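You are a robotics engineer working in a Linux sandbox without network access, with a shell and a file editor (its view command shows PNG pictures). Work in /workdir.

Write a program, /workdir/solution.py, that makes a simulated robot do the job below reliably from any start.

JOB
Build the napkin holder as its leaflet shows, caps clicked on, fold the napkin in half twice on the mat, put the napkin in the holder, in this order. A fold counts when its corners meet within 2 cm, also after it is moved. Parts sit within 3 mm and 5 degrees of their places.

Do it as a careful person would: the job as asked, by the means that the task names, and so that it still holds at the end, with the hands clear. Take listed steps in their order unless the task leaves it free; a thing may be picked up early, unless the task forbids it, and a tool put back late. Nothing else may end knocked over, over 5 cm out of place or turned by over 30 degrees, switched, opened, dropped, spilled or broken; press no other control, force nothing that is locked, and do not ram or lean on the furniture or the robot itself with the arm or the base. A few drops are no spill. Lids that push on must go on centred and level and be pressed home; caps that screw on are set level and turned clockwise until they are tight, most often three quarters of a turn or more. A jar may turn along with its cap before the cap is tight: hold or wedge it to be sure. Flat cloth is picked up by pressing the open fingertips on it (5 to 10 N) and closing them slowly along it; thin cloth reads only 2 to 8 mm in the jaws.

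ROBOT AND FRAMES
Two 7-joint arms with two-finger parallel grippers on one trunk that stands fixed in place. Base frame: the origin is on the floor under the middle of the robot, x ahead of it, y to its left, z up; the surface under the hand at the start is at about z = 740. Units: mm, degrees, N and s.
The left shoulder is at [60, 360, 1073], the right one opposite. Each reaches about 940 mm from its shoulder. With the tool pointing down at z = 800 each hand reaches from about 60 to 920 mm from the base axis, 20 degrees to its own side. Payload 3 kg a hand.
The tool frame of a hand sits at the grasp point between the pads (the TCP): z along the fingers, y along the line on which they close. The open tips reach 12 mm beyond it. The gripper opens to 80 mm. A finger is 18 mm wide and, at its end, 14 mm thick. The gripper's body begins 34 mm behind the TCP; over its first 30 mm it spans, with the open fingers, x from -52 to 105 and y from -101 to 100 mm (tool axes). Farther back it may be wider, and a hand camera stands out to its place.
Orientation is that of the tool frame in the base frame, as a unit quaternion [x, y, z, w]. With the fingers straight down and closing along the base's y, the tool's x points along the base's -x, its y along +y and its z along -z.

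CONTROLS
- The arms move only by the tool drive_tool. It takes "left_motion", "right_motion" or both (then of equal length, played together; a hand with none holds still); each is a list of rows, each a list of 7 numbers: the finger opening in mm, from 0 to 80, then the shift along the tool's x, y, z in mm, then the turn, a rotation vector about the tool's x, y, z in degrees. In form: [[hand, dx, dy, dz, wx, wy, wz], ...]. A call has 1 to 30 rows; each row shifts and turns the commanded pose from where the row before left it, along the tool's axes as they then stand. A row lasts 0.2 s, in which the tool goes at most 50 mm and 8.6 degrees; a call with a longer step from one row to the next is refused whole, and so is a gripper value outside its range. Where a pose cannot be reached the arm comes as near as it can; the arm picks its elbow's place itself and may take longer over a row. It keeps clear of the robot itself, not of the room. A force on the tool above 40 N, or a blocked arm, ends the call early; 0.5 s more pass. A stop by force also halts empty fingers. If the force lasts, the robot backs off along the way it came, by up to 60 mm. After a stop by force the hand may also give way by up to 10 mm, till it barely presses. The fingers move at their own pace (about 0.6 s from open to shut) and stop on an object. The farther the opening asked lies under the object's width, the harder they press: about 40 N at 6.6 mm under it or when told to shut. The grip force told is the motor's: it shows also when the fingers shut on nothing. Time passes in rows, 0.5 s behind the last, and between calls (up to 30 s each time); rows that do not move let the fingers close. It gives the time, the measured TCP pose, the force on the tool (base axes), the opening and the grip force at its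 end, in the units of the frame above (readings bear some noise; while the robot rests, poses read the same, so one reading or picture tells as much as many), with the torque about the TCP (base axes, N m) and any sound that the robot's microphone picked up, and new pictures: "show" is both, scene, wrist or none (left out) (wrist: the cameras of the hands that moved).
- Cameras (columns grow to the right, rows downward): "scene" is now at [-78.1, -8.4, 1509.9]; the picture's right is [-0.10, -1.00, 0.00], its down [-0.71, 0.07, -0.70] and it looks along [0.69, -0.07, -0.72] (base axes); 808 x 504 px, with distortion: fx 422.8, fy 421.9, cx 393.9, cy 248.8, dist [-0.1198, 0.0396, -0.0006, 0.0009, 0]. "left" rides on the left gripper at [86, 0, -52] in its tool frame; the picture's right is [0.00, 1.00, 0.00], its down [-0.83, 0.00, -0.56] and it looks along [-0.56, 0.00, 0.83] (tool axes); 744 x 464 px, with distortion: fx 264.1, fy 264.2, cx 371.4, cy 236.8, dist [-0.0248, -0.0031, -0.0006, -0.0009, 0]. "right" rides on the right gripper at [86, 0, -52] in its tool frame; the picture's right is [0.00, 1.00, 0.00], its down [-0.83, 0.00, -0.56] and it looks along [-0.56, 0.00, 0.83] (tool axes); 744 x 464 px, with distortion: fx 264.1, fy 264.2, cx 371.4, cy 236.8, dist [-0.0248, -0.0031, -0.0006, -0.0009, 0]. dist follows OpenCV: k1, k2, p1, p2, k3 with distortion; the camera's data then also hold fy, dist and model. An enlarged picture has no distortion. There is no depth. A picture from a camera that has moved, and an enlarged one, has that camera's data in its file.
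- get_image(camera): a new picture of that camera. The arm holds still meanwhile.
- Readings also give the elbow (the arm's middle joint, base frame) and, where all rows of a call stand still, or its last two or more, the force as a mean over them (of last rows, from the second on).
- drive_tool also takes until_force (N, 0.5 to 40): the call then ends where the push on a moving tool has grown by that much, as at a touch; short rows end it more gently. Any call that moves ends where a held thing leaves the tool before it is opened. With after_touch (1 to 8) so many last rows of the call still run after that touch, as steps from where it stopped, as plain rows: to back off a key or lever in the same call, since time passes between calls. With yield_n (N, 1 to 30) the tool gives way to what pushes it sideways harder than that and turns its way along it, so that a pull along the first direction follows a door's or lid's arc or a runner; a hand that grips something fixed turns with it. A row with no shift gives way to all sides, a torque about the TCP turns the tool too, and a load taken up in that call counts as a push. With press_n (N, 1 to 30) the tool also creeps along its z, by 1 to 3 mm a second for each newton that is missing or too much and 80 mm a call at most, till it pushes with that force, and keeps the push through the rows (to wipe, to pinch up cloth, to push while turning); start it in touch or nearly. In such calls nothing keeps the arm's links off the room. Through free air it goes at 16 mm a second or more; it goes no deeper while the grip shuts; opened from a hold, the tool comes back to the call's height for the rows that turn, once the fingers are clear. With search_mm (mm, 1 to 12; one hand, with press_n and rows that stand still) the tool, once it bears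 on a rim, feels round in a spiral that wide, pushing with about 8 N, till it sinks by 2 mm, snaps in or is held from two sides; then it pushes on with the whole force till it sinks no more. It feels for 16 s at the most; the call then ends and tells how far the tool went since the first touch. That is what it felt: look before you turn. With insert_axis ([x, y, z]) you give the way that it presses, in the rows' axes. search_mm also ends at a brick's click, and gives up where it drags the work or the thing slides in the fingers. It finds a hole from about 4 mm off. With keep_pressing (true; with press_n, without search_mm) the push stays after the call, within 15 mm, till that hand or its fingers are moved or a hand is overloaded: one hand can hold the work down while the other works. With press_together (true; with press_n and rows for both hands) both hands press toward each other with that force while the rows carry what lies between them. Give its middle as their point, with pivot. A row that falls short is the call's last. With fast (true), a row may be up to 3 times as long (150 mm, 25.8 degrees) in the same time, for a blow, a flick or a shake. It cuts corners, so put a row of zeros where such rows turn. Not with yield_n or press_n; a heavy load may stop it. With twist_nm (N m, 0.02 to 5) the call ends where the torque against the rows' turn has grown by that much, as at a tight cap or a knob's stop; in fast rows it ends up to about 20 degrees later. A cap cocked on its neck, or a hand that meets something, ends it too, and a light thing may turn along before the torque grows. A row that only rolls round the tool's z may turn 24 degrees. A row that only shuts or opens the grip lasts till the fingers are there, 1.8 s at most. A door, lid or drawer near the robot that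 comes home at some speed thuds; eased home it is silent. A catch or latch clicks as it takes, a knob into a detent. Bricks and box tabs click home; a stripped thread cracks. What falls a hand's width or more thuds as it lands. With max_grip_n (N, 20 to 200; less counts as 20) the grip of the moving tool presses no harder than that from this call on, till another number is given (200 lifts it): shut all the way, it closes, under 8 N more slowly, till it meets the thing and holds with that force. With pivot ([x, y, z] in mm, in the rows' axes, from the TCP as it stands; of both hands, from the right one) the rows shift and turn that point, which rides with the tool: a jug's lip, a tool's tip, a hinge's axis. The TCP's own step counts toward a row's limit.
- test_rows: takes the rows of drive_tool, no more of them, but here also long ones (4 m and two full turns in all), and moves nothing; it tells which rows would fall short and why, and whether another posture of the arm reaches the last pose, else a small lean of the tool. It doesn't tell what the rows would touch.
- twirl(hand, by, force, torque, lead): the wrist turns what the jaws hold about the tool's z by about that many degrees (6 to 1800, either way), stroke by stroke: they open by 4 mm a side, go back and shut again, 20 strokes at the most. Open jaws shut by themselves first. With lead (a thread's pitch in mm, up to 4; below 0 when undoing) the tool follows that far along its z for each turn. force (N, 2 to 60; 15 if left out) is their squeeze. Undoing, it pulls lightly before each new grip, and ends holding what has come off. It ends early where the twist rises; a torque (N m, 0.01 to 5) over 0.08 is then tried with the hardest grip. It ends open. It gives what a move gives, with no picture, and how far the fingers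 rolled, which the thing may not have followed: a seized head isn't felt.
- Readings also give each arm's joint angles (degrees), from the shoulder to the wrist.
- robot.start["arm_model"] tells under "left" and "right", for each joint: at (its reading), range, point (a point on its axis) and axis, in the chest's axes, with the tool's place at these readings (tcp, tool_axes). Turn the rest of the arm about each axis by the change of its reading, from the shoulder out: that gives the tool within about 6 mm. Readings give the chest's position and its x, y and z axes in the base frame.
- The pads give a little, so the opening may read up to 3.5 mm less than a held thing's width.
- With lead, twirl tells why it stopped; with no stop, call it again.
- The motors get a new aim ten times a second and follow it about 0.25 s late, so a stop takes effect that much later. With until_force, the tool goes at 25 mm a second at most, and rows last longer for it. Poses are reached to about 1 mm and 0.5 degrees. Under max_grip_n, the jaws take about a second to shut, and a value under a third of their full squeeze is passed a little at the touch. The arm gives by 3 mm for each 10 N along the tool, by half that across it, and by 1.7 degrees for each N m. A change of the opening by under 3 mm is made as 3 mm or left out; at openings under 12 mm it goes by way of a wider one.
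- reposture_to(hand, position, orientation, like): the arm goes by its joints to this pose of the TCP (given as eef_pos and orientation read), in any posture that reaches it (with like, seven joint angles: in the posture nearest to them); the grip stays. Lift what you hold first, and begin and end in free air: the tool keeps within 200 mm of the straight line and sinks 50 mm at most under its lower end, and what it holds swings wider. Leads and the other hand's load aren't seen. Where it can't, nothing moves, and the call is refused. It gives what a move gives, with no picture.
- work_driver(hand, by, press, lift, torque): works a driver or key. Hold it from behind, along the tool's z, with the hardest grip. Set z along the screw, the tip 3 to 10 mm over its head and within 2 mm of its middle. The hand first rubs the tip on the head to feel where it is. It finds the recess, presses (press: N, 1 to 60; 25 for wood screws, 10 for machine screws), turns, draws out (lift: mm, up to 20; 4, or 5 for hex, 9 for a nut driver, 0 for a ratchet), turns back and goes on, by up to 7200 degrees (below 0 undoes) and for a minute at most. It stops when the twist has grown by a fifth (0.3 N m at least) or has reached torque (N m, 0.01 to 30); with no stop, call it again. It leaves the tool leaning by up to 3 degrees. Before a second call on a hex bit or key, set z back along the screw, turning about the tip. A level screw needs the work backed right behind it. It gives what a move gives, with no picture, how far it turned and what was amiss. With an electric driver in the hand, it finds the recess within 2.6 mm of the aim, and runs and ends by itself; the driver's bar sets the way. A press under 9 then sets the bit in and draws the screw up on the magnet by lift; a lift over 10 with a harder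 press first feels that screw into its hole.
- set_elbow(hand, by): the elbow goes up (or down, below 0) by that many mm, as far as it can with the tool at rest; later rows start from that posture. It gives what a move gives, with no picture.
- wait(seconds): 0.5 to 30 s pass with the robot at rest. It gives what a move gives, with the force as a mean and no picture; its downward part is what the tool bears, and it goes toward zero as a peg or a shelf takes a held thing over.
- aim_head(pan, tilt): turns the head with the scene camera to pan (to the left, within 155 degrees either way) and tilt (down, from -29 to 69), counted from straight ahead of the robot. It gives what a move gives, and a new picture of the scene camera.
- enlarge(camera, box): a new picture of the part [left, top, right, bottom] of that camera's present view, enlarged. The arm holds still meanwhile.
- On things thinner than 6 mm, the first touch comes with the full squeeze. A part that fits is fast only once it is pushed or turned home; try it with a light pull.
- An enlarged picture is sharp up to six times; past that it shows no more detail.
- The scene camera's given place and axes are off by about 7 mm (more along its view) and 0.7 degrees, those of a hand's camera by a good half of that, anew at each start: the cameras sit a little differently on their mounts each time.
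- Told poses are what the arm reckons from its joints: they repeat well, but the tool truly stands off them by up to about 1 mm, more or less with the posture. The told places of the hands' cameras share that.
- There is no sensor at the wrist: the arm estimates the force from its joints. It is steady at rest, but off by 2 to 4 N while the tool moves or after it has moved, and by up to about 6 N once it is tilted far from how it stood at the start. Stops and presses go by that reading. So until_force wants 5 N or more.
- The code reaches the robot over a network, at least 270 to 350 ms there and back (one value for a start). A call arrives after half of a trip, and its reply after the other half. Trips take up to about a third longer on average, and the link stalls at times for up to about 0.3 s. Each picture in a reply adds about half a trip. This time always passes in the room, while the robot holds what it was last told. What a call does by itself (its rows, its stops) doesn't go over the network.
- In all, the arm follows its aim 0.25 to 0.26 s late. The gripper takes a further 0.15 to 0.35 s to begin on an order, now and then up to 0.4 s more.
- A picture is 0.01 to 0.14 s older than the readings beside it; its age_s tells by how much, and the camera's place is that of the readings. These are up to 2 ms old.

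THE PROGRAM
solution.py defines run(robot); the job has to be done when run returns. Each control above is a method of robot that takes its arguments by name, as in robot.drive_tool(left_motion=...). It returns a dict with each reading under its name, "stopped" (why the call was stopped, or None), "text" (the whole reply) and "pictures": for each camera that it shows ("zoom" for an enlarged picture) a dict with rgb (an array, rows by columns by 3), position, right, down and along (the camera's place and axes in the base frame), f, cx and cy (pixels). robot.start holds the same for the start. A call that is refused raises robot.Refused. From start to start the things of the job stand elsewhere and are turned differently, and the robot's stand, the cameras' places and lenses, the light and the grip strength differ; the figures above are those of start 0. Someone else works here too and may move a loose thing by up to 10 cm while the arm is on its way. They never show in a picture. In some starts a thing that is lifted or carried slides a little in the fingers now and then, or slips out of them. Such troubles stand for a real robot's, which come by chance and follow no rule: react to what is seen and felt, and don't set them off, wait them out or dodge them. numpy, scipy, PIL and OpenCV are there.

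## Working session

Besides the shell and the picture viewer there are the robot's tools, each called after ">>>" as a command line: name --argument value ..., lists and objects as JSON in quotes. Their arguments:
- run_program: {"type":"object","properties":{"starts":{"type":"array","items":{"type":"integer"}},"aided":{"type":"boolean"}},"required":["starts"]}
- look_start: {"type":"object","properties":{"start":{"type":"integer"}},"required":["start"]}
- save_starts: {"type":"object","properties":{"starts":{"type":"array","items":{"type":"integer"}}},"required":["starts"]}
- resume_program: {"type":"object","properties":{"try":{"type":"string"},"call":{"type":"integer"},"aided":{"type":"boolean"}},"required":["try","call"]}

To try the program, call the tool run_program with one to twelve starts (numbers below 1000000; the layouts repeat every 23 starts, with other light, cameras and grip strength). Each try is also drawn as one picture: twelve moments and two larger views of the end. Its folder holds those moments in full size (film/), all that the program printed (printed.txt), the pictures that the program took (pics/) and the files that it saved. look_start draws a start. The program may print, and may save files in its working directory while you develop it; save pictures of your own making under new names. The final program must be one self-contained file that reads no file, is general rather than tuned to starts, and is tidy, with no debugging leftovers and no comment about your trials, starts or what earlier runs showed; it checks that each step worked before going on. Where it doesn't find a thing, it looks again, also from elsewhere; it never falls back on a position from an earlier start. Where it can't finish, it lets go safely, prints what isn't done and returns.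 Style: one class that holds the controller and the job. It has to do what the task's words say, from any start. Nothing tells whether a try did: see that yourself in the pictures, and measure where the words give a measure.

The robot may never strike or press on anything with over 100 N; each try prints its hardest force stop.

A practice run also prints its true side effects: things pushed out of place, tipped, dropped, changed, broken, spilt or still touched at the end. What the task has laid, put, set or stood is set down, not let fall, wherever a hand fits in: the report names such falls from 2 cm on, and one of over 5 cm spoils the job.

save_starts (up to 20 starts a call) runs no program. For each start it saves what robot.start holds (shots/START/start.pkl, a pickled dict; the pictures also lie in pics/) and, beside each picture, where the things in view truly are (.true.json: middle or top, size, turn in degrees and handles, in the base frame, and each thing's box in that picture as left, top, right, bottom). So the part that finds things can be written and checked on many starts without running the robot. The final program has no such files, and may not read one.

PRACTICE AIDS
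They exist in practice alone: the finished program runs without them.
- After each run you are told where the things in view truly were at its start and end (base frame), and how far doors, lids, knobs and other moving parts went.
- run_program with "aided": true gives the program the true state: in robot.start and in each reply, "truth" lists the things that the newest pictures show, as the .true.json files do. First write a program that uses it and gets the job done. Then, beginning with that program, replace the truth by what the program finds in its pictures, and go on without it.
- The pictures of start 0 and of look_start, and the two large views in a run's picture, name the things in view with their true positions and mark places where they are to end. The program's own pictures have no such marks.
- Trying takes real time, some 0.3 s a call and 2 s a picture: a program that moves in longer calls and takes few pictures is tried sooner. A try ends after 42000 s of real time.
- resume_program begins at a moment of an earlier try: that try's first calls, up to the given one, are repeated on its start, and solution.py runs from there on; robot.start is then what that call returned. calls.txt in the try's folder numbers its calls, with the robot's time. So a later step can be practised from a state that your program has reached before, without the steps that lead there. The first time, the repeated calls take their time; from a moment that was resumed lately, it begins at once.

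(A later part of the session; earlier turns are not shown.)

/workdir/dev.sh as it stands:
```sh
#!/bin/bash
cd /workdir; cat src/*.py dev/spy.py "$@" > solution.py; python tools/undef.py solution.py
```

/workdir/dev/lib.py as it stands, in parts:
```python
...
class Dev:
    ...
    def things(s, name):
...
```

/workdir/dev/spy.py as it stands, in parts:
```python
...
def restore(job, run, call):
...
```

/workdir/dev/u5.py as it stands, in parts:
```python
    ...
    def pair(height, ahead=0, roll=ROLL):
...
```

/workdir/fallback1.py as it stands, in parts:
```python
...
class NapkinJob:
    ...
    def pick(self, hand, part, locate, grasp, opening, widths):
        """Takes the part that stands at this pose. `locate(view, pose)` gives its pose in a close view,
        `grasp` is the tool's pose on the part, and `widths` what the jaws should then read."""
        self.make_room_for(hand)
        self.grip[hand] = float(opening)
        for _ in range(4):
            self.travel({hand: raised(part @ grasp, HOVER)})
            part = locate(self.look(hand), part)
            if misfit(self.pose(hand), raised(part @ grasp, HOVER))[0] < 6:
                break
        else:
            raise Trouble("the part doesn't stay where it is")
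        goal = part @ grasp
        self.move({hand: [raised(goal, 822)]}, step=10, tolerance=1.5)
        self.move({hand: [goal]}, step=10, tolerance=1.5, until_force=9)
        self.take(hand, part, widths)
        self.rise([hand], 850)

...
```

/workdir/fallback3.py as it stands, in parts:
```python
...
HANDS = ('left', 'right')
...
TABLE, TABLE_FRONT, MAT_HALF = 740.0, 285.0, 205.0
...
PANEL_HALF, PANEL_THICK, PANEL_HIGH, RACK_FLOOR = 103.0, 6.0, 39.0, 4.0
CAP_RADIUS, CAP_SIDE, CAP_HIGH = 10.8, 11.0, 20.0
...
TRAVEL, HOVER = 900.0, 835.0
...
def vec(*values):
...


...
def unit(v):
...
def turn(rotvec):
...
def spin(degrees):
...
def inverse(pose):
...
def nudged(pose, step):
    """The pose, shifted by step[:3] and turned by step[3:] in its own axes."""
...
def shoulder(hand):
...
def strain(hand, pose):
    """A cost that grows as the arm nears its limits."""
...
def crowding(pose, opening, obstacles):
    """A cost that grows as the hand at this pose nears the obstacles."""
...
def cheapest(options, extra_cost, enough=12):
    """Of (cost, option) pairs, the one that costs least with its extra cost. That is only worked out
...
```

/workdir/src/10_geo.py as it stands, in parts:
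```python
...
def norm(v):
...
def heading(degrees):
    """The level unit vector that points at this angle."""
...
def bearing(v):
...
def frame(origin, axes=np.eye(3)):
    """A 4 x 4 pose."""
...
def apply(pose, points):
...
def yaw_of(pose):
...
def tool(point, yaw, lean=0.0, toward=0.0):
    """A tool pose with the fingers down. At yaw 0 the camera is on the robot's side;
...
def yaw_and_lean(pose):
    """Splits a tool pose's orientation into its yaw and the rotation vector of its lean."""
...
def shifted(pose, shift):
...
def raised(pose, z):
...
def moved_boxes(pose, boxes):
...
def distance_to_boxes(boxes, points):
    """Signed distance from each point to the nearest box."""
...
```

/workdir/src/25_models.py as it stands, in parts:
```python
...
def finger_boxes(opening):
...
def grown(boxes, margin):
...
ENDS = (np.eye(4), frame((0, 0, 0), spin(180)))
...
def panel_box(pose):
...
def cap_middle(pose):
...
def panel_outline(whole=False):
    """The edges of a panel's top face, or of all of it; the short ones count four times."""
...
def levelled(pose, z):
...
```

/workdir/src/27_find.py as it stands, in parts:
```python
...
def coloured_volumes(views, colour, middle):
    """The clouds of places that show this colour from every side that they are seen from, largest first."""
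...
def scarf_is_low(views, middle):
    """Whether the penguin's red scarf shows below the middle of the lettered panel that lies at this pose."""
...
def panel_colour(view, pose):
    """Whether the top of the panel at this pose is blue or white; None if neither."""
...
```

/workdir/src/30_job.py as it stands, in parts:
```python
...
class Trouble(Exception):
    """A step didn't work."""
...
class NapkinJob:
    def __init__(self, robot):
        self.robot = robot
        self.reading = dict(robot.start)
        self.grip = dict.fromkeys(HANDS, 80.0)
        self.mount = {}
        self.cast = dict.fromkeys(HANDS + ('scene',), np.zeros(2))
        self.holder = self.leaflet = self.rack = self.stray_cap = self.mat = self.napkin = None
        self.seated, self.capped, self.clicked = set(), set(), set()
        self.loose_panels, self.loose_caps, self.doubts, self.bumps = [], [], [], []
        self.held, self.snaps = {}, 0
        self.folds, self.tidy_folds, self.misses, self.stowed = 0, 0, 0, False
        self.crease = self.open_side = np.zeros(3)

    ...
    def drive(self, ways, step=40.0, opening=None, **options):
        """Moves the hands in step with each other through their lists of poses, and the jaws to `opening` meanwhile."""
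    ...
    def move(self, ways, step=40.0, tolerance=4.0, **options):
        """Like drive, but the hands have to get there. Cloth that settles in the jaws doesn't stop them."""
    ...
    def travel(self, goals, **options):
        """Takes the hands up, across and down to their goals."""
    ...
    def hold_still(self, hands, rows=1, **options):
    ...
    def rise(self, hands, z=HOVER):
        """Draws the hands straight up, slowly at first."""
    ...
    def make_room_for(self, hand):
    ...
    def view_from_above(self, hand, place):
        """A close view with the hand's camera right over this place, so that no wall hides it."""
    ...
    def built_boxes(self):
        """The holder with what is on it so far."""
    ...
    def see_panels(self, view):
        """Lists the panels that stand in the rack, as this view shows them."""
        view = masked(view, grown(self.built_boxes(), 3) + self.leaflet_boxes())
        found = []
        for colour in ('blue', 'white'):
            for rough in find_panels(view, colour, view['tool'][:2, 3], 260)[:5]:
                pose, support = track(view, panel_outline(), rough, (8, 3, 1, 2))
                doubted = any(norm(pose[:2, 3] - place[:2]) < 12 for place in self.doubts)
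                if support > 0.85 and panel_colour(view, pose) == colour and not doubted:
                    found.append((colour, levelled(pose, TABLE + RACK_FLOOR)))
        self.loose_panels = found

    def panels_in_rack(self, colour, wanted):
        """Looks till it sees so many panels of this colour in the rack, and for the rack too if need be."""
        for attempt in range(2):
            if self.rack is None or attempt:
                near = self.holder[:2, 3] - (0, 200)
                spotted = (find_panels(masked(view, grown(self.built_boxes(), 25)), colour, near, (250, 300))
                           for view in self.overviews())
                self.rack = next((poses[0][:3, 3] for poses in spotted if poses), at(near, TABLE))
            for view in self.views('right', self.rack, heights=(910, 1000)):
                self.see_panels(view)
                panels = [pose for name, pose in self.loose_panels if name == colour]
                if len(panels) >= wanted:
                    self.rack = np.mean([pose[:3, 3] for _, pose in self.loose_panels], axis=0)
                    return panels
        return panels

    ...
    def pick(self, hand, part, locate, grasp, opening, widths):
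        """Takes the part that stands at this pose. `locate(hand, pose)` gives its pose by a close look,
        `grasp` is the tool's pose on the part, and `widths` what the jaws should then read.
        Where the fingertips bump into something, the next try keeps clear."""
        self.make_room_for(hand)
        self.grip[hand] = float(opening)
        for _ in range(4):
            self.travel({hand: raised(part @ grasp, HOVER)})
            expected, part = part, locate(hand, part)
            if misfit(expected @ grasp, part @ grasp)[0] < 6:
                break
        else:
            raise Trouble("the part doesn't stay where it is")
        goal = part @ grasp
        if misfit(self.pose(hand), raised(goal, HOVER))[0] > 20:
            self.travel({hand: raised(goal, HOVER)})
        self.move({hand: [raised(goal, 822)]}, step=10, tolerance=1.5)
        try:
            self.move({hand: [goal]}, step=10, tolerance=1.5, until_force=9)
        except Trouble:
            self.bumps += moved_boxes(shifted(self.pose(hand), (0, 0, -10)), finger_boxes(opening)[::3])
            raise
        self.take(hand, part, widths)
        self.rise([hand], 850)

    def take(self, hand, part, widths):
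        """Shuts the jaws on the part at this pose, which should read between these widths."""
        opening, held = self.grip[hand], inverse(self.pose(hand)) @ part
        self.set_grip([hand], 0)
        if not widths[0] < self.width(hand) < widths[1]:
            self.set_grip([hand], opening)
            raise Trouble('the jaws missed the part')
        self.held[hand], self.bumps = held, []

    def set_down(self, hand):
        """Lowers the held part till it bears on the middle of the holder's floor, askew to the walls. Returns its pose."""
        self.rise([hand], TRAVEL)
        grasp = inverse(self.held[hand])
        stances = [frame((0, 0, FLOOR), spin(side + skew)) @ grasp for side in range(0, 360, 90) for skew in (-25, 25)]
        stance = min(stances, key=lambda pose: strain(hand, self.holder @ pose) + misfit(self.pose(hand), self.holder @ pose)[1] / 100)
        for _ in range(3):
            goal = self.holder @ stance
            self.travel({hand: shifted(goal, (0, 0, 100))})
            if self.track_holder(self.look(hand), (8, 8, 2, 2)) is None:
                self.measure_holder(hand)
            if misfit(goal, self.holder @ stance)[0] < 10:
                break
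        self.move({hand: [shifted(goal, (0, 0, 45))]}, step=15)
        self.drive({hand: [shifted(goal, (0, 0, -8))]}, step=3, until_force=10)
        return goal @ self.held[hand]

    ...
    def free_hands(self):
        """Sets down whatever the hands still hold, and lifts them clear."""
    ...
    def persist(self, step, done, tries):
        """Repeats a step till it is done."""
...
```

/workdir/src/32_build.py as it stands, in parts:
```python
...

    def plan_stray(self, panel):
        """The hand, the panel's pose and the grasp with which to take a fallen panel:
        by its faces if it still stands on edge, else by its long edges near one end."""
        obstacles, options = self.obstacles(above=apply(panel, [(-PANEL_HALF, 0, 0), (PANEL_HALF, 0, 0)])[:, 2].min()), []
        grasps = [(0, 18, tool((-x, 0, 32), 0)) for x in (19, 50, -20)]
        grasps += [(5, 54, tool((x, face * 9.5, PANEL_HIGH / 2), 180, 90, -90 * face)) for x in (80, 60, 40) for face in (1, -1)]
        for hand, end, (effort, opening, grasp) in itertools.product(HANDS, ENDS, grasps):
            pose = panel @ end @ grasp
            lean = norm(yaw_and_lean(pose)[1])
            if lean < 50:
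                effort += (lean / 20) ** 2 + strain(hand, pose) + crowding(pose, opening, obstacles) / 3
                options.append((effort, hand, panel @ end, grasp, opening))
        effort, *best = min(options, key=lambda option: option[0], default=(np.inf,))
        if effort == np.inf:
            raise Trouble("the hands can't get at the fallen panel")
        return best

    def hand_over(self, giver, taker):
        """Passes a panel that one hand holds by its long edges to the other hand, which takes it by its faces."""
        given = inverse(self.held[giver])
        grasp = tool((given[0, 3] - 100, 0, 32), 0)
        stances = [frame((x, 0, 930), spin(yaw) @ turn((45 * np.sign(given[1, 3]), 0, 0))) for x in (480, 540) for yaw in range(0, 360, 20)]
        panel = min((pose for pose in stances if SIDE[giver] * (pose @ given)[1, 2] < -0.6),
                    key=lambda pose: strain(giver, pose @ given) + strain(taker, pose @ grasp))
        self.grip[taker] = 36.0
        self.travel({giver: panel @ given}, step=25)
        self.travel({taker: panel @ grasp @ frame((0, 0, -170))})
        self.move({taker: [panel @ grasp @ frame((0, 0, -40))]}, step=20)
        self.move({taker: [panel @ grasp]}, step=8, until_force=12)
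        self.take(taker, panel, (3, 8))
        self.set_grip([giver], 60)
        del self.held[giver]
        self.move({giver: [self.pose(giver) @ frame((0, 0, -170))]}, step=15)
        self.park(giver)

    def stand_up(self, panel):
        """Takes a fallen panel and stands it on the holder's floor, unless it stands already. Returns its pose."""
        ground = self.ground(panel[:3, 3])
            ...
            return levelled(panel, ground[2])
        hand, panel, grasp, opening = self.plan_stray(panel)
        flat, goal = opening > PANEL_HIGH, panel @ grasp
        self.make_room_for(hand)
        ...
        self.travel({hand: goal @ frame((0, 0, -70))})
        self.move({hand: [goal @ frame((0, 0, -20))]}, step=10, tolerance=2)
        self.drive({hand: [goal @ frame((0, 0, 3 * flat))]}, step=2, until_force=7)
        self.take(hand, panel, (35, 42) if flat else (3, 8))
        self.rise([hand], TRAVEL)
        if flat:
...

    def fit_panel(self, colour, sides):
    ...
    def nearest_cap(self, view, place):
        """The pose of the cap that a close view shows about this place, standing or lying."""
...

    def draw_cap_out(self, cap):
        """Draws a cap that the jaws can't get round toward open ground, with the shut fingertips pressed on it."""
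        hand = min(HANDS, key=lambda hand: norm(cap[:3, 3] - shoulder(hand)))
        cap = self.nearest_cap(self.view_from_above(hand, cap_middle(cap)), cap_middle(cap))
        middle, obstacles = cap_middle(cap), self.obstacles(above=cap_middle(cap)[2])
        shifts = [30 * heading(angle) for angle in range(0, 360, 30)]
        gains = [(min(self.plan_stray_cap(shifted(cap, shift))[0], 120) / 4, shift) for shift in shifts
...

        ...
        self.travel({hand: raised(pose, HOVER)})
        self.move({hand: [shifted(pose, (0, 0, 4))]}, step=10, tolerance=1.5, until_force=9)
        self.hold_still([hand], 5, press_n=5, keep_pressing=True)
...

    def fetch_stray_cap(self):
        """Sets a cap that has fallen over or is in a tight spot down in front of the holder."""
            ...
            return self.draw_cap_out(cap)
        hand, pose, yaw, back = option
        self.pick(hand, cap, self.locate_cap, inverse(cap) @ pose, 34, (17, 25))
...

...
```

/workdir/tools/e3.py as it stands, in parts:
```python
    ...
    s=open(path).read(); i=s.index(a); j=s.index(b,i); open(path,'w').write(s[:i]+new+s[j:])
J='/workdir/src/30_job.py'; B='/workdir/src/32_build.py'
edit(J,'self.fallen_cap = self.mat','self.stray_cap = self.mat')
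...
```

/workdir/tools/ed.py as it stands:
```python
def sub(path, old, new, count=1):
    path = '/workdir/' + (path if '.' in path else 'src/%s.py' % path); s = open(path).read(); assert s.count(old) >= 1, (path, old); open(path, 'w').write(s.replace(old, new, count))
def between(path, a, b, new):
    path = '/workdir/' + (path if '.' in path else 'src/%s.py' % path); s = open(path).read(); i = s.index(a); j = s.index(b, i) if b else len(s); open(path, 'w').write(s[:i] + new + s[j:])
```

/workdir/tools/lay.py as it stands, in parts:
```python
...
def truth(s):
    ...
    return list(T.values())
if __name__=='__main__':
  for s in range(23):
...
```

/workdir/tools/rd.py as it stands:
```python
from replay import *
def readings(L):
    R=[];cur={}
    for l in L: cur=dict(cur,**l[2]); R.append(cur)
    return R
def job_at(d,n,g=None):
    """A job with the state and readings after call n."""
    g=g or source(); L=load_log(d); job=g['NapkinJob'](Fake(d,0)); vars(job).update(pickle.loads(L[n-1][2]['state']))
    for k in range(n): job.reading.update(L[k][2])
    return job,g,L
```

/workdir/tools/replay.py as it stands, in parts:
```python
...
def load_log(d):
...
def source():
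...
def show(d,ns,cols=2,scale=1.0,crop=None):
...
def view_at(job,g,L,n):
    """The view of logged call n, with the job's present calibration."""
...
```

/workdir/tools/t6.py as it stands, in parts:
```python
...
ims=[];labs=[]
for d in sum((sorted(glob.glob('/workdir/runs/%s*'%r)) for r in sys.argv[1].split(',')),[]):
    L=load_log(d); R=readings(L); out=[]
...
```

```bash
cd /workdir/tools && cat ../dev/m6.py | cut -c1-220; cat > t47.py <<'E'
from rd import *
import sys,time
d='/workdir/runs/272_start537'
g=source()
for ns in ((79,81,83),(86,88,90),(146,148,150),(391,393,395),(449,451,453)):
    job,g,L=job_at(d,ns[-1],g)
    views=[view_at(job,g,L,n) for n in ns]
    known=g['grown'](job.built_boxes()[1:]+[g['panel_box'](p) for _,p in job.loose_panels],2)
    place=job.holder[:3,3]+((0,-260,0) if ns[0]!=79 else (-20,-60,0))
    mv=[g['masked'](v,known) for v in views]
    cl=g['coloured_volumes'](mv,'blue',place)
    fit=g['fit']; sups=[]
    def f(*a):
        r=fit(*a); sups.append(round(r[1],2)); return r
    g['fit']=f
    t=time.time(); P=g['find_fallen_panel'](mv,'blue',place); g['fit']=fit
    print(ns,'loose',[p[:3,3].round() for _,p in job.loose_panels],'clouds',[(len(c),c.mean(0).round()) for c in cl],'sups',[float(s) for s in sups[1::2]], None if P is None else (g['apply'](P,(0,0,19.5)),np.degrees(np.arccos(P[2,2]))),'%.1fs'%(time.time()-t))
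    print('   true',[(t['centre'],t['tilt']) for t in truth(L[ns[-1]-1][2],'lettered panel')])
show(d,(86,88,90,393),2,0.9)
E
python t47.py
```

```text
def watch2(job):
    job.dev = []
    def corners_now():
        job.call('get_image', camera='left'); t = things(job, 'napkin')
        return (np.array(t[0]['own_corners'], float), t[0]['top_z'] - TABLE) if t else (None, 0)
    def spread_now(release=None, way=1):
        C, top = corners_now()
        if C is None: return 'unseen'
        D = sorted(norm(a - b) for a, b in itertools.combinations(C, 2)); X = way * apply(inverse(release), C)[:, 0]
        return 'e%d top%d x%s' % (D[1] if job.folds < 2 else D[-1], top, np.round(X).astype(int).tolist())
    def wrap_(name, after):
        f = getattr(job, name)
        def g(*a, **k):
            n = len(_LOG); r = f(*a, **k); job.dev.append(after(n, a, r)); return r
        setattr(job, name, g)
    W = lambda: '/'.join('%.1f,%d' % (job.width(h), job.reading[h + '_finger_force']) for h in HANDS)
    wrap_('drag', lambda n, a, r: 'drag'); wrap_('pinch_two_layers', lambda n, a, r: 'pinch@%d %s' % (n, W())); wrap_('take_crease', lambda n, a, r: 'take@%d %s' % (n, W()))
    last = []
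    wrap_('lay_cloth', lambda n, a, r: last.append(a) or '')
    for nm in ('fold', 'stow', 'lay_again'): wrap_(nm, lambda n, a, r: 'LAID[%d,y%d] %s |' % (last[-1][2], yaw_of(last[-1][1]), 'z%d ' % last[-1][3][-1][1] + spread_now(last[-1][1], last[-1][2])))
    edge = edge_offset
    def edge2(*a): r = edge(*a); job.dev.append('%s' % (None if r is None else round(r)) if r is None or abs(r) > 7 else ''); return r
    globals()['edge_offset'] = edge2
    wrap_('holder_has_moved', lambda n, a, r: 'MOVED@%d' % n if r else ''); wrap_('follow_holder', lambda n, a, r: '' if r else 'lost@%d' % n)
    wrap_('see_napkin', lambda n, a, r: 'see(%.2f %s)' % (r, 'x'.join('%d' % norm(b - c) for c, b in sides_of(job.napkin))) if job.dev and job.dev[-1][:4] == 'LAID' else '')
    def ti(self, *a): Exception.__init__(self, *a); note('   TROUBLE', *a); job.dev.append('!%s#%d' % (a[0].replace('the ', '').replace('a move was stopped: stopped in ', '')[:34], len(_LOG)))
    Trouble.__init__ = ti
    wrap_('set_on_peg', lambda n, a, r: 'peg%d' % (len(_LOG) - n)); wrap_('click_on', lambda n, a, r: 'clk%d' % (len(_LOG) - n))
    wrap_('stand_up', lambda n, a, r: 'STOOD@%d' % len(_LOG))
    def stray(n, a, r):
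        if r is None: return 'nostray@%d' % n
        c = apply(r, (0, 0, 19.5)); t = min(things(job, 'lettered panel') + things(job, 'snowflake panel'), key=lambda t: norm(t['centre'] - c))
        return 'stray@%d(%s tilt%d/%d)' % (n, np.round(c - t['centre']).astype(int).tolist(), np.degrees(np.arccos(r[2, 2])), t['tilt'])
    wrap_('find_stray', stray)
def verdict(job):
    job.travel({'right': within_reach('right', tool(at(job.holder[:3, 3], 1000) - (40, 0, 0), 0))}); job.call('get_image', camera='right')
    caps = [int(t['centre'][2]) for t in things(job, 'snow cap')]; P = things(job, 'lettered panel') + things(job, 'snowflake panel')
    return 'caps%s panels%s' % (caps, [(int(t['centre'][2]), int(t['tilt'])) for t in P if t['centre'][2] != 768 or t['tilt'] > 1])
def drop_test(job):
    rng = np.random.default_rng(my_start()); line_up = job.line_up; done = set()
    def drop(hand, goal):
        a = job.pose(hand); t = rng.uniform(0.2, 1.0); p = way_point(hand, a) * (1 - t) + way_point(hand, goal) * t
        job.travel({hand: frame(at(p, rng.choice((850, 900))), turn(p[4:]) @ spin(p[3]) @ DOWN)}); job.set_grip([hand], job.width(hand) + 20); job.call('wait', seconds=2)
    def line_up2(hand, shape, above, *a):
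        key = len(job.seated)
        if key not in done:
            done.add(key); drop(hand, job.holder @ above @ inverse(job.held[hand])); raise Trouble('DROP')
        return line_up(hand, shape, above, *a)
    job.line_up = line_up2
    job.survey()
    for colour, sides in (('blue', {1, 3}), ('white', {0, 2})):
        job.persist(lambda: job.fit_panel(colour, sides - job.seated), lambda: sides <= job.seated, 6)
    job.dev.append('PANELS@%d' % len(_LOG))
    def peg(hand, seat): drop(hand, job.holder @ seat @ inverse(job.held[hand])); raise Trouble('CAPDROP')
    job.set_on_peg = peg
    try: job.persist(job.fit_cap, lambda: False, 4)
    except Trouble: pass
    job.see_caps(); job.dev.append(str([(t['centre'], t['tilt']) for t in things(job, 'snow cap')]).replace('.0', ''))
def main(job):
    watch2(job); b = job.build
    def build(): b(); job.dev.append('BUILT@%d' % len(_LOG))
    job.build = build
    try: drop_test(job) if 1000 <= my_start() < 2000 else job.run()
    except Trouble: pass
    finally:
        try: job.dev.append(verdict(job))
        finally: open('summary.txt', 'w').write(' '.join(x for x in job.dev if x).replace(', ', ','))
(79, 81, 83) loose [array([ 576., -460.,  744.]), array([ 603., -387.,  744.])] clouds [(3246, array([ 638., -432.,  759.])), (2813, array([ 534., -394.,  759.]))] sups [] None 0.3s
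   true [([587.0, -411.0, 762.0], 77), ([485.0, -198.0, 768.0], 0)]
(86, 88, 90) loose [array([ 576., -460.,  744.]), array([ 603., -387.,  744.])] clouds [(9023, array([ 586., -406.,  749.])), (573, array([ 613., -448.,  818.])), (251, array([ 543., -422.,  818.]))] sups [0.41, 0.21, 0.43, 0.21, 0.5, 0.28, 0.49, 0.35, 0.44, 0.34, 0.35, 0.38, 0.42, 0.44, 0.41, 0.47, 0.41, 0.19] None 1.1s
   true [([587.0, -411.0, 762.0], 77), ([485.0, -198.0, 768.0], 0)]
(146, 148, 150) loose [array([ 576., -461.,  744.]), array([ 602., -388.,  744.])] clouds [(8648, array([ 585., -406.,  749.])), (544, array([ 613., -448.,  818.])), (244, array([ 542., -422.,  817.]))] sups [0.36, 0.77, 0.43, 0.06, 0.33, 0.22, 0.5, 0.32, 0.44, 0.33, 0.38, 0.35, 0.38, 0.45, 0.33, 0.32, 0.46, 0.78] (array([ 586.28, -410.94,  764.55]), np.float64(75.24144149728113)) 1.1s
   true [([587.0, -411.0, 762.0], 77), ([485.0, -198.0, 768.0], 0)]
(391, 393, 395) loose [array([ 574., -476.,  744.]), array([ 600., -401.,  744.])] clouds [(8543, array([ 585., -420.,  749.])), (462, array([ 611., -459.,  822.])), (230, array([ 541., -433.,  819.]))] sups [0.2, 0.52, 0.18, 0.57, 0.46, 0.31, 0.55, 0.34, 0.31, 0.41, 0.53, 0.43, 0.33, 0.31, 0.31, 0.31, 0.59, 0.52] None 1.1s
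   true [([586.0, -423.0, 759.0], 90), ([485.0, -198.0, 768.0], 0)]
(449, 451, 453) loose [array([ 574., -476.,  744.]), array([ 600., -401.,  744.])] clouds [(8457, array([ 585., -420.,  749.])), (445, array([ 611., -458.,  822.])), (211, array([ 541., -434.,  820.]))] sups [0.21, 0.12, 0.58, 0.6, 0.41, 0.2, 0.56, 0.44, 0.3, 0.5, 0.57, 0.51, 0.47, 0.31, 0.29, 0.26, 0.21, 0.5] (array([ 585.41, -423.37,  761.86]), np.float64(93.65216886391764)) 1.1s
   true [([586.0, -423.0, 759.0], 90), ([485.0, -198.0, 768.0], 0)]
```

View /workdir/v/a.png

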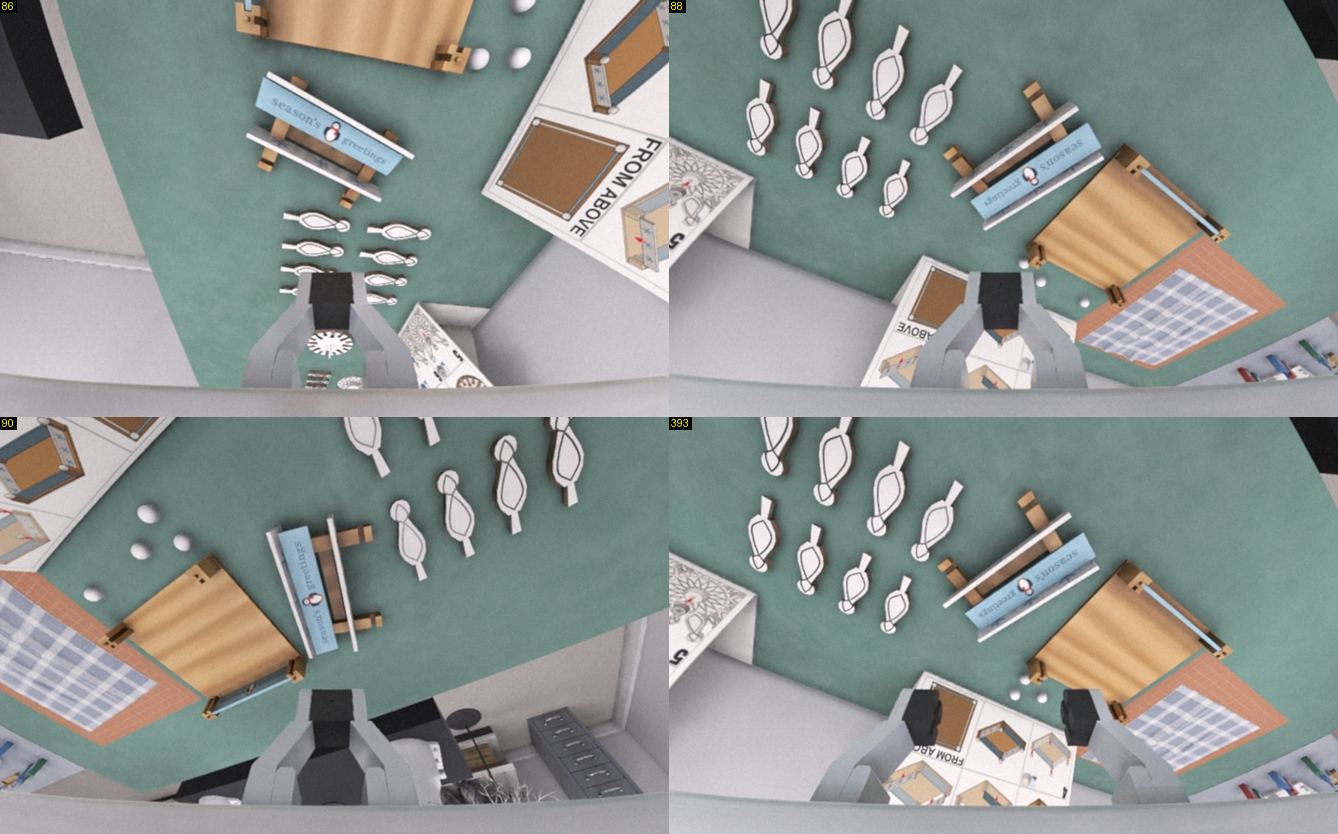

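```bash
cd /workdir && cp -r src src_bak_ctx_f && sed -n 99,118p src/10_geo.py && sed -n 85,100p src/20_cam.py && cd tools && python - <<'E'
from ed import *
between('32_build','    def plan_stray(self, panel):','    def hand_over(','''    def plan_stray_panel(self, panel):
        """The cost, and the hand, panel pose, grasp and opening with which to take a fallen panel:
        by its faces if it still stands on edge, else by its long edges near one end."""
        obstacles, options = self.obstacles(above=apply(panel, [(-PANEL_HALF, 0, 0), (PANEL_HALF, 0, 0)])[:, 2].min()), []
        grasps = [(abs(x) / 40 + z - 32, 18, tool((x, 0, z), 0)) for x in (-80, -50, -19, 20, 80) for z in (32, 42)]
        grasps += [(5, 54, tool((x, face * 9.5, PANEL_HIGH / 2), 180, 90, -90 * face)) for x in (80, 60, 40) for face in (1, -1)]
        for hand, end, (effort, opening, grasp) in itertools.product(HANDS, ENDS, grasps):
            lean = norm(yaw_and_lean(panel @ end @ grasp)[1])
            if lean < 50:
                options.append((effort + (lean / 20) ** 2 + strain(hand, panel @ end @ grasp), (hand, panel @ end, grasp, opening)))

        def extra_cost(option):
            _, pose, grasp, opening = option
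            return max(crowding(pose @ grasp, opening + more, obstacles) for more in (4, -14))
        return cheapest(options, extra_cost, enough=40)

''')
sub('32_build','''        hand, panel, grasp, opening = self.plan_stray(panel)
''','''        _, option = self.plan_stray_panel(panel)
        if option is None:
            self.draw_out(panel, self.plan_stray_panel, grown([panel_box(panel)], (-9, -3, -9))[0], 6, 45)
            raise Trouble('the fallen panel was in a tight spot')
        hand, panel, grasp, opening = option
''')
sub('32_build','''        self.move({hand: [goal @ frame((0, 0, -20))]}, step=10, tolerance=2)
        self.drive({hand: [goal @ frame((0, 0, 3 * flat))]}, step=2, until_force=7)
''','''        self.reach_in(hand, goal @ frame((0, 0, -5)))
        self.drive({hand: [goal @ frame((0, 0, 4 * flat))]}, step=2, until_force=7)
''')
between('32_build','    def draw_cap_out(','    def fetch_stray_cap(','')
sub('32_build','''            self.bumps = []
            return self.draw_cap_out(cap)
''','''            hand = min(HANDS, key=lambda hand: norm(cap[:3, 3] - shoulder(hand)))
            cap = self.nearest_cap(self.view_from_above(hand, cap_middle(cap)), cap_middle(cap))
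            return self.draw_out(cap, self.plan_stray_cap, (frame(cap_middle(cap)), np.zeros(3)), CAP_RADIUS, 30)
''')
sub('30_job','''        `grasp` is the tool's pose on the part, and `widths` what the jaws should then read.
        Where the fingertips bump into something, the next try keeps clear."""''','''        `grasp` is the tool's pose on the part, and `widths` what the jaws should then read."""''')
between('30_job','''        try:
            self.move({hand: [goal]}, step=10, tolerance=1.5, until_force=9)''','    def take(','''        self.reach_in(hand, goal)
        self.take(hand, part, widths)
        self.rise([hand], 850)

    def reach_in(self, hand, goal):
        """Takes the fingers gently to this pose. Where they bump into something, the next try keeps clear."""
        try:
            self.move({hand: [goal]}, step=10, tolerance=1.5, until_force=9)
        except Trouble:
            self.bumps += moved_boxes(shifted(self.pose(hand), (0, 0, -10)), finger_boxes(self.grip[hand])[::3])
            raise

''')
sub('30_job','''    def set_down(self, hand):''','''    def draw_out(self, part, plan_grasp, core, radius, far):
        """Draws a part that the jaws can't get round so far toward open ground, with the shut fingertips pressed on it.
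        `plan_grasp(pose)` tells the cost of taking it elsewhere. It takes up the room within `radius` of the box `core`."""
        self.bumps = []
        middle = core[0][:3, 3]
        obstacles = self.obstacles(above=middle[2] + 3)
        shifts = [far * heading(yaw_of(core[0]) + angle) for angle in range(0, 360, 30)]
        gains = [(min(plan_grasp(shifted(part, shift))[0], 120) / 4, shift) for shift in shifts
                 if min(distance_to_boxes([core], obstacles - shift * share).min() for share in (0.3, 0.6, 1)) > radius - 1]
        options = []
        for hand, yaw, lean, x, y in itertools.product(HANDS, range(0, 360, 15), (0, 10, 20), (0, 5, -5), (0, 8, -8)):
            pose = tool(middle, yaw, lean, bearing(middle - shoulder(hand))) @ frame((x, y, -radius - 12))
            effort = lean / 5 + abs(x) + abs(y) + strain(hand, pose)
            options += [(effort + gain, (hand, pose, shift)) for gain, shift in gains]

        def extra_cost(option):
            hand, pose, shift = option
            return crowding(pose, 0, obstacles) + crowding(shifted(pose, shift), 0, obstacles) + strain(hand, shifted(pose, shift)) / 10
        _, option = cheapest(options, extra_cost, enough=40)
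        if option is None:
            self.doubts.append(middle)
            raise Trouble("the hands can't get at the part")
        hand, pose, shift = option
        self.make_room_for(hand)
        self.grip[hand] = 0.0
        self.travel({hand: raised(pose, HOVER)})
        self.reach_in(hand, shifted(pose, (0, 0, 6)))
        self.hold_still([hand], 6, press_n=5, keep_pressing=True)
        self.drive({hand: [shifted(self.pose(hand), shift)]}, step=4, press_n=5)
        self.rise([hand], 850)

    def set_down(self, hand):''')
sub('30_job','''        """Lists the panels that stand in the rack, as this view shows them."""''','''        """Adds the panels that this view shows standing in the rack to those seen so far."""''')
sub('30_job','''        found = []
        for colour in ('blue', 'white'):''','''        for colour in ('blue', 'white'):''')
sub('30_job','''                doubted = any(norm(pose[:2, 3] - place[:2]) < 12 for place in self.doubts)
                if support > 0.85 and panel_colour(view, pose) == colour and not doubted:
                    found.append((colour, levelled(pose, TABLE + RACK_FLOOR)))
        self.loose_panels = found
''','''                places = self.doubts + [other[:3, 3] for _, other in self.loose_panels]
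                if support > 0.85 and panel_colour(view, pose) == colour and all(norm(pose[:2, 3] - place[:2]) > 15 for place in places):
                    self.loose_panels.append((colour, levelled(pose, TABLE + RACK_FLOOR)))
''')
sub('30_job','''and for the rack too if need be."""
''','''and for the rack too if need be."""
        self.loose_panels = []
''')
E
cat > t48.py <<'E'
"""Finder on all logged searches with truth."""
from rd import *
import sys,time
from multiprocessing import Pool
def one(d):
    g=source(); L=load_log(d); out=[]
    ns=[i+1 for i,l in enumerate(L) if l[0]=='get_image' and 'find_stray' in l[3]+[] or l[0]=='get_image' and ('search' in l[3] or 'views_round' in l[3])]
    for k in range(0,len(ns)-2,3):
        tri=ns[k:k+3]
        try: job,g,_=job_at(d,tri[-1],g)
        except Exception as e: return [d+' '+repr(e)[:80]]
        if len(job.seated)==4: continue
        colour='blue' if len(job.seated)<2 else 'white'
        T={tuple(t['centre']):t for n in tri for t in truth(L[n-1][2],'lettered panel' if colour=='blue' else 'snowflake panel') if not (t['tilt']<3 and t['centre'][2] in (764,768))}
        T=list(T.values())
        views=[view_at(job,g,L,n) for n in tri]
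        place=np.mean([v['tool'][:3,3] for v in views],0)
        known=g['grown'](job.built_boxes()[1:]+[g['panel_box'](p) for _,p in job.loose_panels],2)
        fit=g['fit']; sups=[0]
        def f(*a):
            r=fit(*a); sups.append(r[1]); return r
        g['fit']=f
        t=time.time(); P=g['find_fallen_panel']([g['masked'](v,known) for v in views],colour,place); g['fit']=fit
        s='%s %d %s sup%.2f %.0fs'%(d.split('/')[-1],tri[0],colour[0],max(sups),time.time()-t)
        if T: s+=' d%d z%d tilt%d'%(np.linalg.norm(T[0]['centre'][:2]-place[:2]),T[0]['centre'][2],T[0]['tilt'])
        if P is not None:
            c=g['apply'](P,(0,0,19.5)); s+=' => %s tilt%d'%(np.round(c-(T[0]['centre'] if T else 0)).astype(int).tolist(),np.degrees(np.arccos(P[2,2])))
        if P is not None or (T and np.linalg.norm(T[0]['centre'][:2]-place[:2])<170): out.append(s)
    return out
if __name__=='__main__':
    ds=[d for a in sys.argv[1:] for d in sorted(glob.glob('/workdir/runs/%s*'%a))]
    with Pool(8) as p:
        for o in p.map(one,ds): print('\n'.join(o))
E
nproc; time python t48.py 190_ 272_
```

```text
def box(pose, x, y, z):
    """A box that spans these intervals in the given frame: its middle's pose and half sizes."""
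    spans = np.array([x, y, z], float)
    return pose @ frame(spans.mean(1)), np.abs(spans[:, 1] - spans[:, 0]) / 2


def moved_boxes(pose, boxes):
    return [(pose @ middle, half) for middle, half in boxes]


def distance_to_boxes(boxes, points):
    """Signed distance from each point to the nearest box."""
    nearest = np.full(len(points), np.inf)
    for middle, half in boxes:
        excess = np.abs((points - middle[:3, 3]) @ middle[:3, :3]) - half
        nearest = np.minimum(nearest, norm(np.maximum(excess, 0)) + np.minimum(excess.max(1), 0))
    return nearest


def hidden(boxes, eye, points):
            kept.append(index)
    return kept


def distinct(poses, apart):
    """The poses without those that lie close to an earlier one."""
    return [pose for k, pose in enumerate(poses) if all(norm(pose[:2, 3] - other[:2, 3]) > apart for other in poses[:k])]
2multiprocessing.pool.RemoteTraceback: 
"""
Traceback (most recent call last):
AttributeError: 'NoneType' object has no attribute 'seek'

During handling of the above exception, another exception occurred:

Traceback (most recent call last):
  File "/workdir/tools/t48.py", line 16, in one
    views=[view_at(job,g,L,n) for n in tri]
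           ~~~~~~~^^^^^^^^^^^
  File "/workdir/tools/replay.py", line 52, in view_at
    keep=job.robot; job.robot=R(); v=g['NapkinJob'].look(job,L[n-1][1]['camera']); job.robot=keep; return v
                                     ~~~~~~~~~~~~~~~~~~~^^^^^^^^^^^^^^^^^^^^^^^^^
  File "src", line 1014, in look
  File "src", line 925, in call
  File "/workdir/tools/replay.py", line 50, in get_image
    def get_image(s,camera): return {'pictures':{camera:dict(L[n-1][2]['cams'][camera],rgb=pic(None,n,L))}}
                                                                                           ~~~^^^^^^^^^^
  File "/workdir/tools/replay.py", line 41, in pic
    return np.array(Image.open(list(L[n-1][2]['cams'].values())[0]['file']).convert('RGB'))
                    ~~~~~~~~~~^^^^^^^^^^^^^^^^^^^^^^^^^^^^^^^^^^^^^^^^^^^^^
AttributeError: 'NoneType' object has no attribute 'read'
"""

The above exception was the direct cause of the following exception:

Traceback (most recent call last):
  File "/workdir/tools/t48.py", line 33, in <module>
    for o in p.map(one,ds): print('\n'.join(o))
             ~~~~~^^^^^^^^
AttributeError: 'NoneType' object has no attribute 'read'

real	0m26.581s
user	0m27.279s
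sys	0m0.889s
```

```bash
cd /workdir/tools && df -h /workdir | tail -1 && sed -i 's/Pool(8)/Pool(2)/' t48.py && python - <<'E'
from ed import *
between('27_find','def find_fallen_panel(','def scarf_is_low(','''def fit_fallen_panel(views, guesses):
    """The support and the pose of a panel's middle, from the best of these guesses at it."""
    outline, fits = panel_outline(whole=True), [(0, None)]
    for guess in guesses:
        def place(view, step):
            return inverse(view['camera']) @ nudged(guess, step) @ frame((0, 0, -PANEL_HIGH / 2))
        step = np.zeros(6)
        for _ in range(2):
            step, support = fit([(view, outline, place) for view in views], step, step, (10, 10, 10, 10, 3, 3))
        fits.append((support, nudged(guess, step)))
    return max(fits, key=lambda pair: pair[0])


def find_fallen_panel(views, colour, place):
    """The pose of a panel however it lies, from views of this place from several sides, or None."""
    guesses = []
    for cloud in coloured_volumes(views, colour, place):
        along = np.linalg.eigh(np.cov(cloud.T))[1][:, -1]
        ends = np.percentile((cloud - cloud.mean(0)) @ along, (1, 99))
        axes = spin(bearing(along)) @ turn((0, -np.degrees(np.arcsin(along[2])), 0))
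        if 130 < ends[1] - ends[0] < 280:
            guesses += [frame(cloud.mean(0) + shift * along + (0, 0, higher), axes @ turn((roll, 0, 0)))
                        for roll, shift, higher in itertools.product(range(-90, 90, 22), ends + (100, -100), (0, 12))]
    _, middle = fit_fallen_panel(views, guesses)
    if middle is None:
        return None
    nudges = np.diag([6, 4, 6, 15, 3, 2])
    for _ in range(2):
        support, middle = fit_fallen_panel(views, [middle] + [nudged(middle, nudge) for nudge in (*nudges, *-nudges)])
    if support < 0.65:
        return None
    flat = abs(middle[2, 1]) > 0.7
    upside_down = scarf_is_low(views, middle) if flat and colour == 'blue' else middle[2, 2] < 0
    return middle @ frame((0, 0, 0), turn((180 * upside_down, 0, 0))) @ frame((0, 0, -PANEL_HIGH / 2))


''')
E
time python t48.py 272_
```

```text
/dev/vda        252G  9.8G   72G  13% /
272_start537 79 b sup0.00 0s d152 z762 tilt77
272_start537 86 b sup0.76 3s d47 z762 tilt77 => [-1, 0, 2] tilt75
272_start537 139 b sup0.00 0s d152 z762 tilt77
272_start537 146 b sup0.79 3s d47 z762 tilt77 => [-1, 0, 2] tilt74
272_start537 180 b sup0.00 0s d152 z762 tilt77
272_start537 187 b sup0.77 3s d47 z762 tilt77 => [-1, 0, 3] tilt75
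272_start537 228 b sup0.00 0s d164 z759 tilt90
272_start537 235 b sup0.75 3s d36 z759 tilt90 => [-1, -1, 3] tilt87
272_start537 269 b sup0.50 3s d164 z759 tilt90
272_start537 276 b sup0.74 3s d35 z759 tilt90 => [-1, 0, 3] tilt86
272_start537 304 b sup0.58 3s d164 z759 tilt90
272_start537 311 b sup0.77 3s d36 z759 tilt90 => [-1, -1, 2] tilt87
272_start537 345 b sup0.50 3s d164 z759 tilt90
272_start537 352 b sup0.69 3s d36 z759 tilt90 => [-1, 0, 3] tilt88
272_start537 384 b sup0.50 3s d164 z759 tilt90
272_start537 391 b sup0.71 3s d36 z759 tilt90 => [-1, -1, 3] tilt89
272_start537 442 b sup0.00 0s d164 z759 tilt90
272_start537 449 b sup0.66 3s d35 z759 tilt90 => [-1, -1, 3] tilt87
272_start537 481 b sup0.00 0s d164 z759 tilt90
272_start537 488 b sup0.77 3s d35 z759 tilt90 => [-1, 0, 3] tilt88
real	1m0.349s
user	0m59.956s
sys	0m0.804s
```

```bash
cd /workdir && sed -i 's/if support < 0.65:\n        return None/X/' src/27_find.py && cd tools && python - <<'E'
from ed import *
sub('27_find','''    if support < 0.65:
        return None
    flat''','''    if support < 0.62:
        return None
    flat''')
E
cd .. && cat > dev/w0.py <<'E'
import builtins
_short = {"a cap is in a tight spot": 'tight', "the cap isn't turned as it seemed to be": 'turned', "the cap isn't where it was": 'gone', 'the fallen panel was in a tight spot': 'drawn'}
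def print(*a, **k):
    if k: return builtins.print(*a, **k)
    builtins.print(*[_short.get(str(x), str(x).replace('a move was stopped: stopped in ', '').replace('the ', '')[:44] if 'File "' not in str(x) else x) for x in a], end='; ')
def watch_panels(job):
    find = job.find_stray
    def stray(colour):
        n = len(_LOG); r = find(colour)
        if r is not None:
            c = apply(r, (0, 0, 19.5)); t = min(things(job, 'lettered panel') + things(job, 'snowflake panel'), key=lambda t: norm(t['centre'] - c))
            print('stray@%d z%d t%d/%d e%d' % (len(_LOG), t['centre'][2], t['tilt'], np.degrees(np.arccos(r[2, 2])), norm(c - t['centre'])))
        return r
    job.find_stray = stray
def panels(job, tries=8):
    for colour, sides in (('blue', {1, 3}), ('white', {0, 2})):
        job.persist(lambda: job.fit_panel(colour, sides - job.seated), lambda: sides <= job.seated, tries)
E
cat > dev/w1.py <<'E'
def main(job):
    restore(job, '272_start537', 51); watch_panels(job)
    try: panels(job, 5); print('ALL IN')
    except Trouble as t: print(t)
    job.free_hands(); next(job.views('right', job.rack, heights=(1000,)))
E
./dev.sh dev/w0.py dev/w1.py; sed -n 49,53p runs/272_start537/calls.txt | cut -c1-120
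```

```text
49 101.7 s drive_tool
50 104.0 s drive_tool
51 104.3 s get_image
52 107.3 s drive_tool
53 107.7 s get_image
```

>>> resume_program --try "272_start537" --call 51 --aided true

```text
start 537: the program ran to its end; ended at 626 s after 246 calls; force stops 0; side effects: none; picture: runs/273_start537/film.png
truly, at the start (base frame, mm): holder middle [596.0, -195.0, 768.0], turned -90.0 degrees; snowflake panel middle [600.0, -393.0, 764.0], turned -19.0 degrees; lettered panel middle [588.0, -427.0, 764.0], turned -19.0 degrees; snowflake panel middle [576.0, -461.0, 764.0], turned -19.0 degrees; lettered panel middle [564.0, -495.0, 764.0], turned -19.0 degrees; snow cap middle [749.0, -299.0, 750.0], turned 10.0 degrees; snow cap middle [773.0, -105.0, 750.0], turned -121.0 degrees; snow cap middle [774.0, -236.0, 750.0], turned 73.0 degrees; snow cap middle [799.0, -289.0, 750.0], turned -128.0 degrees; napkin middle [737.0, 172.0, 741.0], its own corners [[557.0, 326.0, 741.0], [581.0, -7.0, 741.0], [916.0, 24.0, 741.0], [893.0, 342.0, 741.0]], 98% lying open; mat top [710.0, 160.0, 740.0], turned 90.0 degrees; holder top [596.0, -195.0, 748.0], turned 90.0 degrees; panel rest middle [582.0, -444.0, 748.0], turned -109.0 degrees; long snowflake arm middle [585.0, -572.0, 746.0], turned -3.0 degrees; long snowflake arm middle [585.0, -638.0, 746.0], turned 1.0 degrees; long snowflake arm middle [735.0, -572.0, 746.0], turned 3.0 degrees
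truly, at the end (base frame, mm): holder middle [595.0, -197.0, 768.0], turned -90.0 degrees; snowflake panel middle [526.0, -410.0, 765.0], turned -18.0 degrees; lettered panel middle [514.0, -430.0, 762.0], turned -18.0 degrees; snowflake panel middle [503.0, -481.0, 764.0], turned -18.0 degrees; lettered panel middle [485.0, -198.0, 768.0], turned 90.0 degrees; snow cap middle [749.0, -299.0, 750.0], turned 10.0 degrees; snow cap middle [773.0, -105.0, 750.0], turned -121.0 degrees; snow cap middle [774.0, -236.0, 750.0], turned 73.0 degrees; snow cap middle [799.0, -289.0, 750.0], turned -128.0 degrees; napkin middle [737.0, 172.0, 741.0], its own corners [[557.0, 326.0, 741.0], [581.0, -7.0, 741.0], [916.0, 24.0, 741.0], [893.0, 342.0, 741.0]], 98% lying open; mat top [710.0, 160.0, 740.0], turned 90.0 degrees; holder top [595.0, -197.0, 748.0], turned 90.0 degrees; star ornament pack middle [550.0, 660.0, 778.0], turned -90.0 degrees; panel rest middle [509.0, -463.0, 748.0], turned -108.0 degrees; snowflake ornament pack middle [650.0, 660.0, 778.0], turned -84.0 degrees; long snowflake arm middle [585.0, -572.0, 746.0], turned -3.0 degrees
stray@41 z762 t77/75 e2; drawn; stray@94 z762 t77/84 e3; drawn; stray@147 z762 t78/81 e1; drawn; stray@194 z762 t78/77 e2; drawn; stray@241 z762 t77/127 e14; row 7 (right hand): force on tool changed by; a step failed again and again; calls 246 time 625;
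```

```bash
cd /workdir/tools && python - <<'E'
from ed import *
old=open('/workdir/src_bak_ctx_f/32_build.py').read()
draw=old[old.index('    def draw_cap_out('):old.index('    def fetch_stray_cap(')]
draw=draw.replace("self.move({hand: [shifted(pose, (0, 0, 4))]}, step=10, tolerance=1.5, until_force=9)","self.reach_in(hand, shifted(pose, (0, 0, 4)))")
between('30_job','    def draw_out(','    def set_down(','')
sub('32_build','    def fetch_stray_cap(',draw+'    def fetch_stray_cap(')
between('32_build','''            hand = min(HANDS, key=lambda hand: norm(cap[:3, 3] - shoulder(hand)))
            cap = self''','        hand, pose, yaw, back = option','''            self.bumps = []
            return self.draw_cap_out(cap)
''')
sub('32_build','''            self.draw_out(panel, self.plan_stray_panel, grown([panel_box(panel)], (-9, -3, -9))[0], 6, 45)
''','''            self.push_panel_out(panel)
''')
sub('32_build','for x in (-80, -50, -19, 20, 80) for z','for x in (-92, -50, -19, 20, 92) for z')
sub('32_build','''        grasps += [(5, 54, tool((x, face * 9.5, PANEL_HIGH / 2), 180, 90, -90 * face)) for x in (80, 60, 40) for face in (1, -1)]''',
'''        grasps += [(5 + (x > 90), 54, tool((x, face * 9.5, PANEL_HIGH / 2), 180, 90, -90 * face))
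                   for x in (92, 80, 60, 40) for face in (1, -1)]''')
sub('32_build','    def hand_over(','''    def push_panel_out(self, panel):
        """Pushes a panel that the jaws can't get round along its length, with the shut fingertips, till an end is free."""
        self.bumps = []
        middle = apply(panel, (0, 0, PANEL_HIGH / 2))
        obstacles, options = self.obstacles(above=middle[2] - 3), []
        for toward, far in itertools.product(yaw_of(panel) + vec(0, 180), (14, 20, 26, 32, 40, 55, 70)):
            gain = min(self.plan_stray_panel(shifted(panel, far * heading(toward)))[0], 60) + far / 2
            for hand, yaw in itertools.product(HANDS, (toward - 90, toward + 90)):
                way = [tool(middle + (ahead - PANEL_HALF - 14) * heading(toward), yaw) for ahead in (-12, far / 2, far)]
                options.append((gain + max(strain(hand, pose) + crowding(pose, 0, obstacles) for pose in way), hand, way))
        cost, hand, way = min(options, key=lambda option: option[0])
        if cost == np.inf:
            raise Trouble("the hands can't get at the fallen panel")
        self.make_room_for(hand)
        self.grip[hand] = 0.0
        self.travel({hand: raised(way[0], HOVER)})
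        self.reach_in(hand, shifted(way[0], (0, 0, 16)))
        if self.drive({hand: [shifted(way[0], (0, 0, 4))]}, step=1.5, until_force=7)['stopped']:
            self.drive({hand: [shifted(self.pose(hand), (0, 0, 2))]})
        self.drive({hand: [raised(way[-1], self.pose(hand)[2, 3])]}, step=4, until_force=12)
        self.drive({hand: [shifted(self.pose(hand), 4 * unit(way[0][:3, 3] - middle))]})
        self.rise([hand], 850)

    def hand_over(''')
sub('30_job','for skew in (-25, 25)]','for skew in (-33, 33)]')
E
cd .. && ./dev.sh dev/w0.py dev/w1.py
```

```text
(no output)
```

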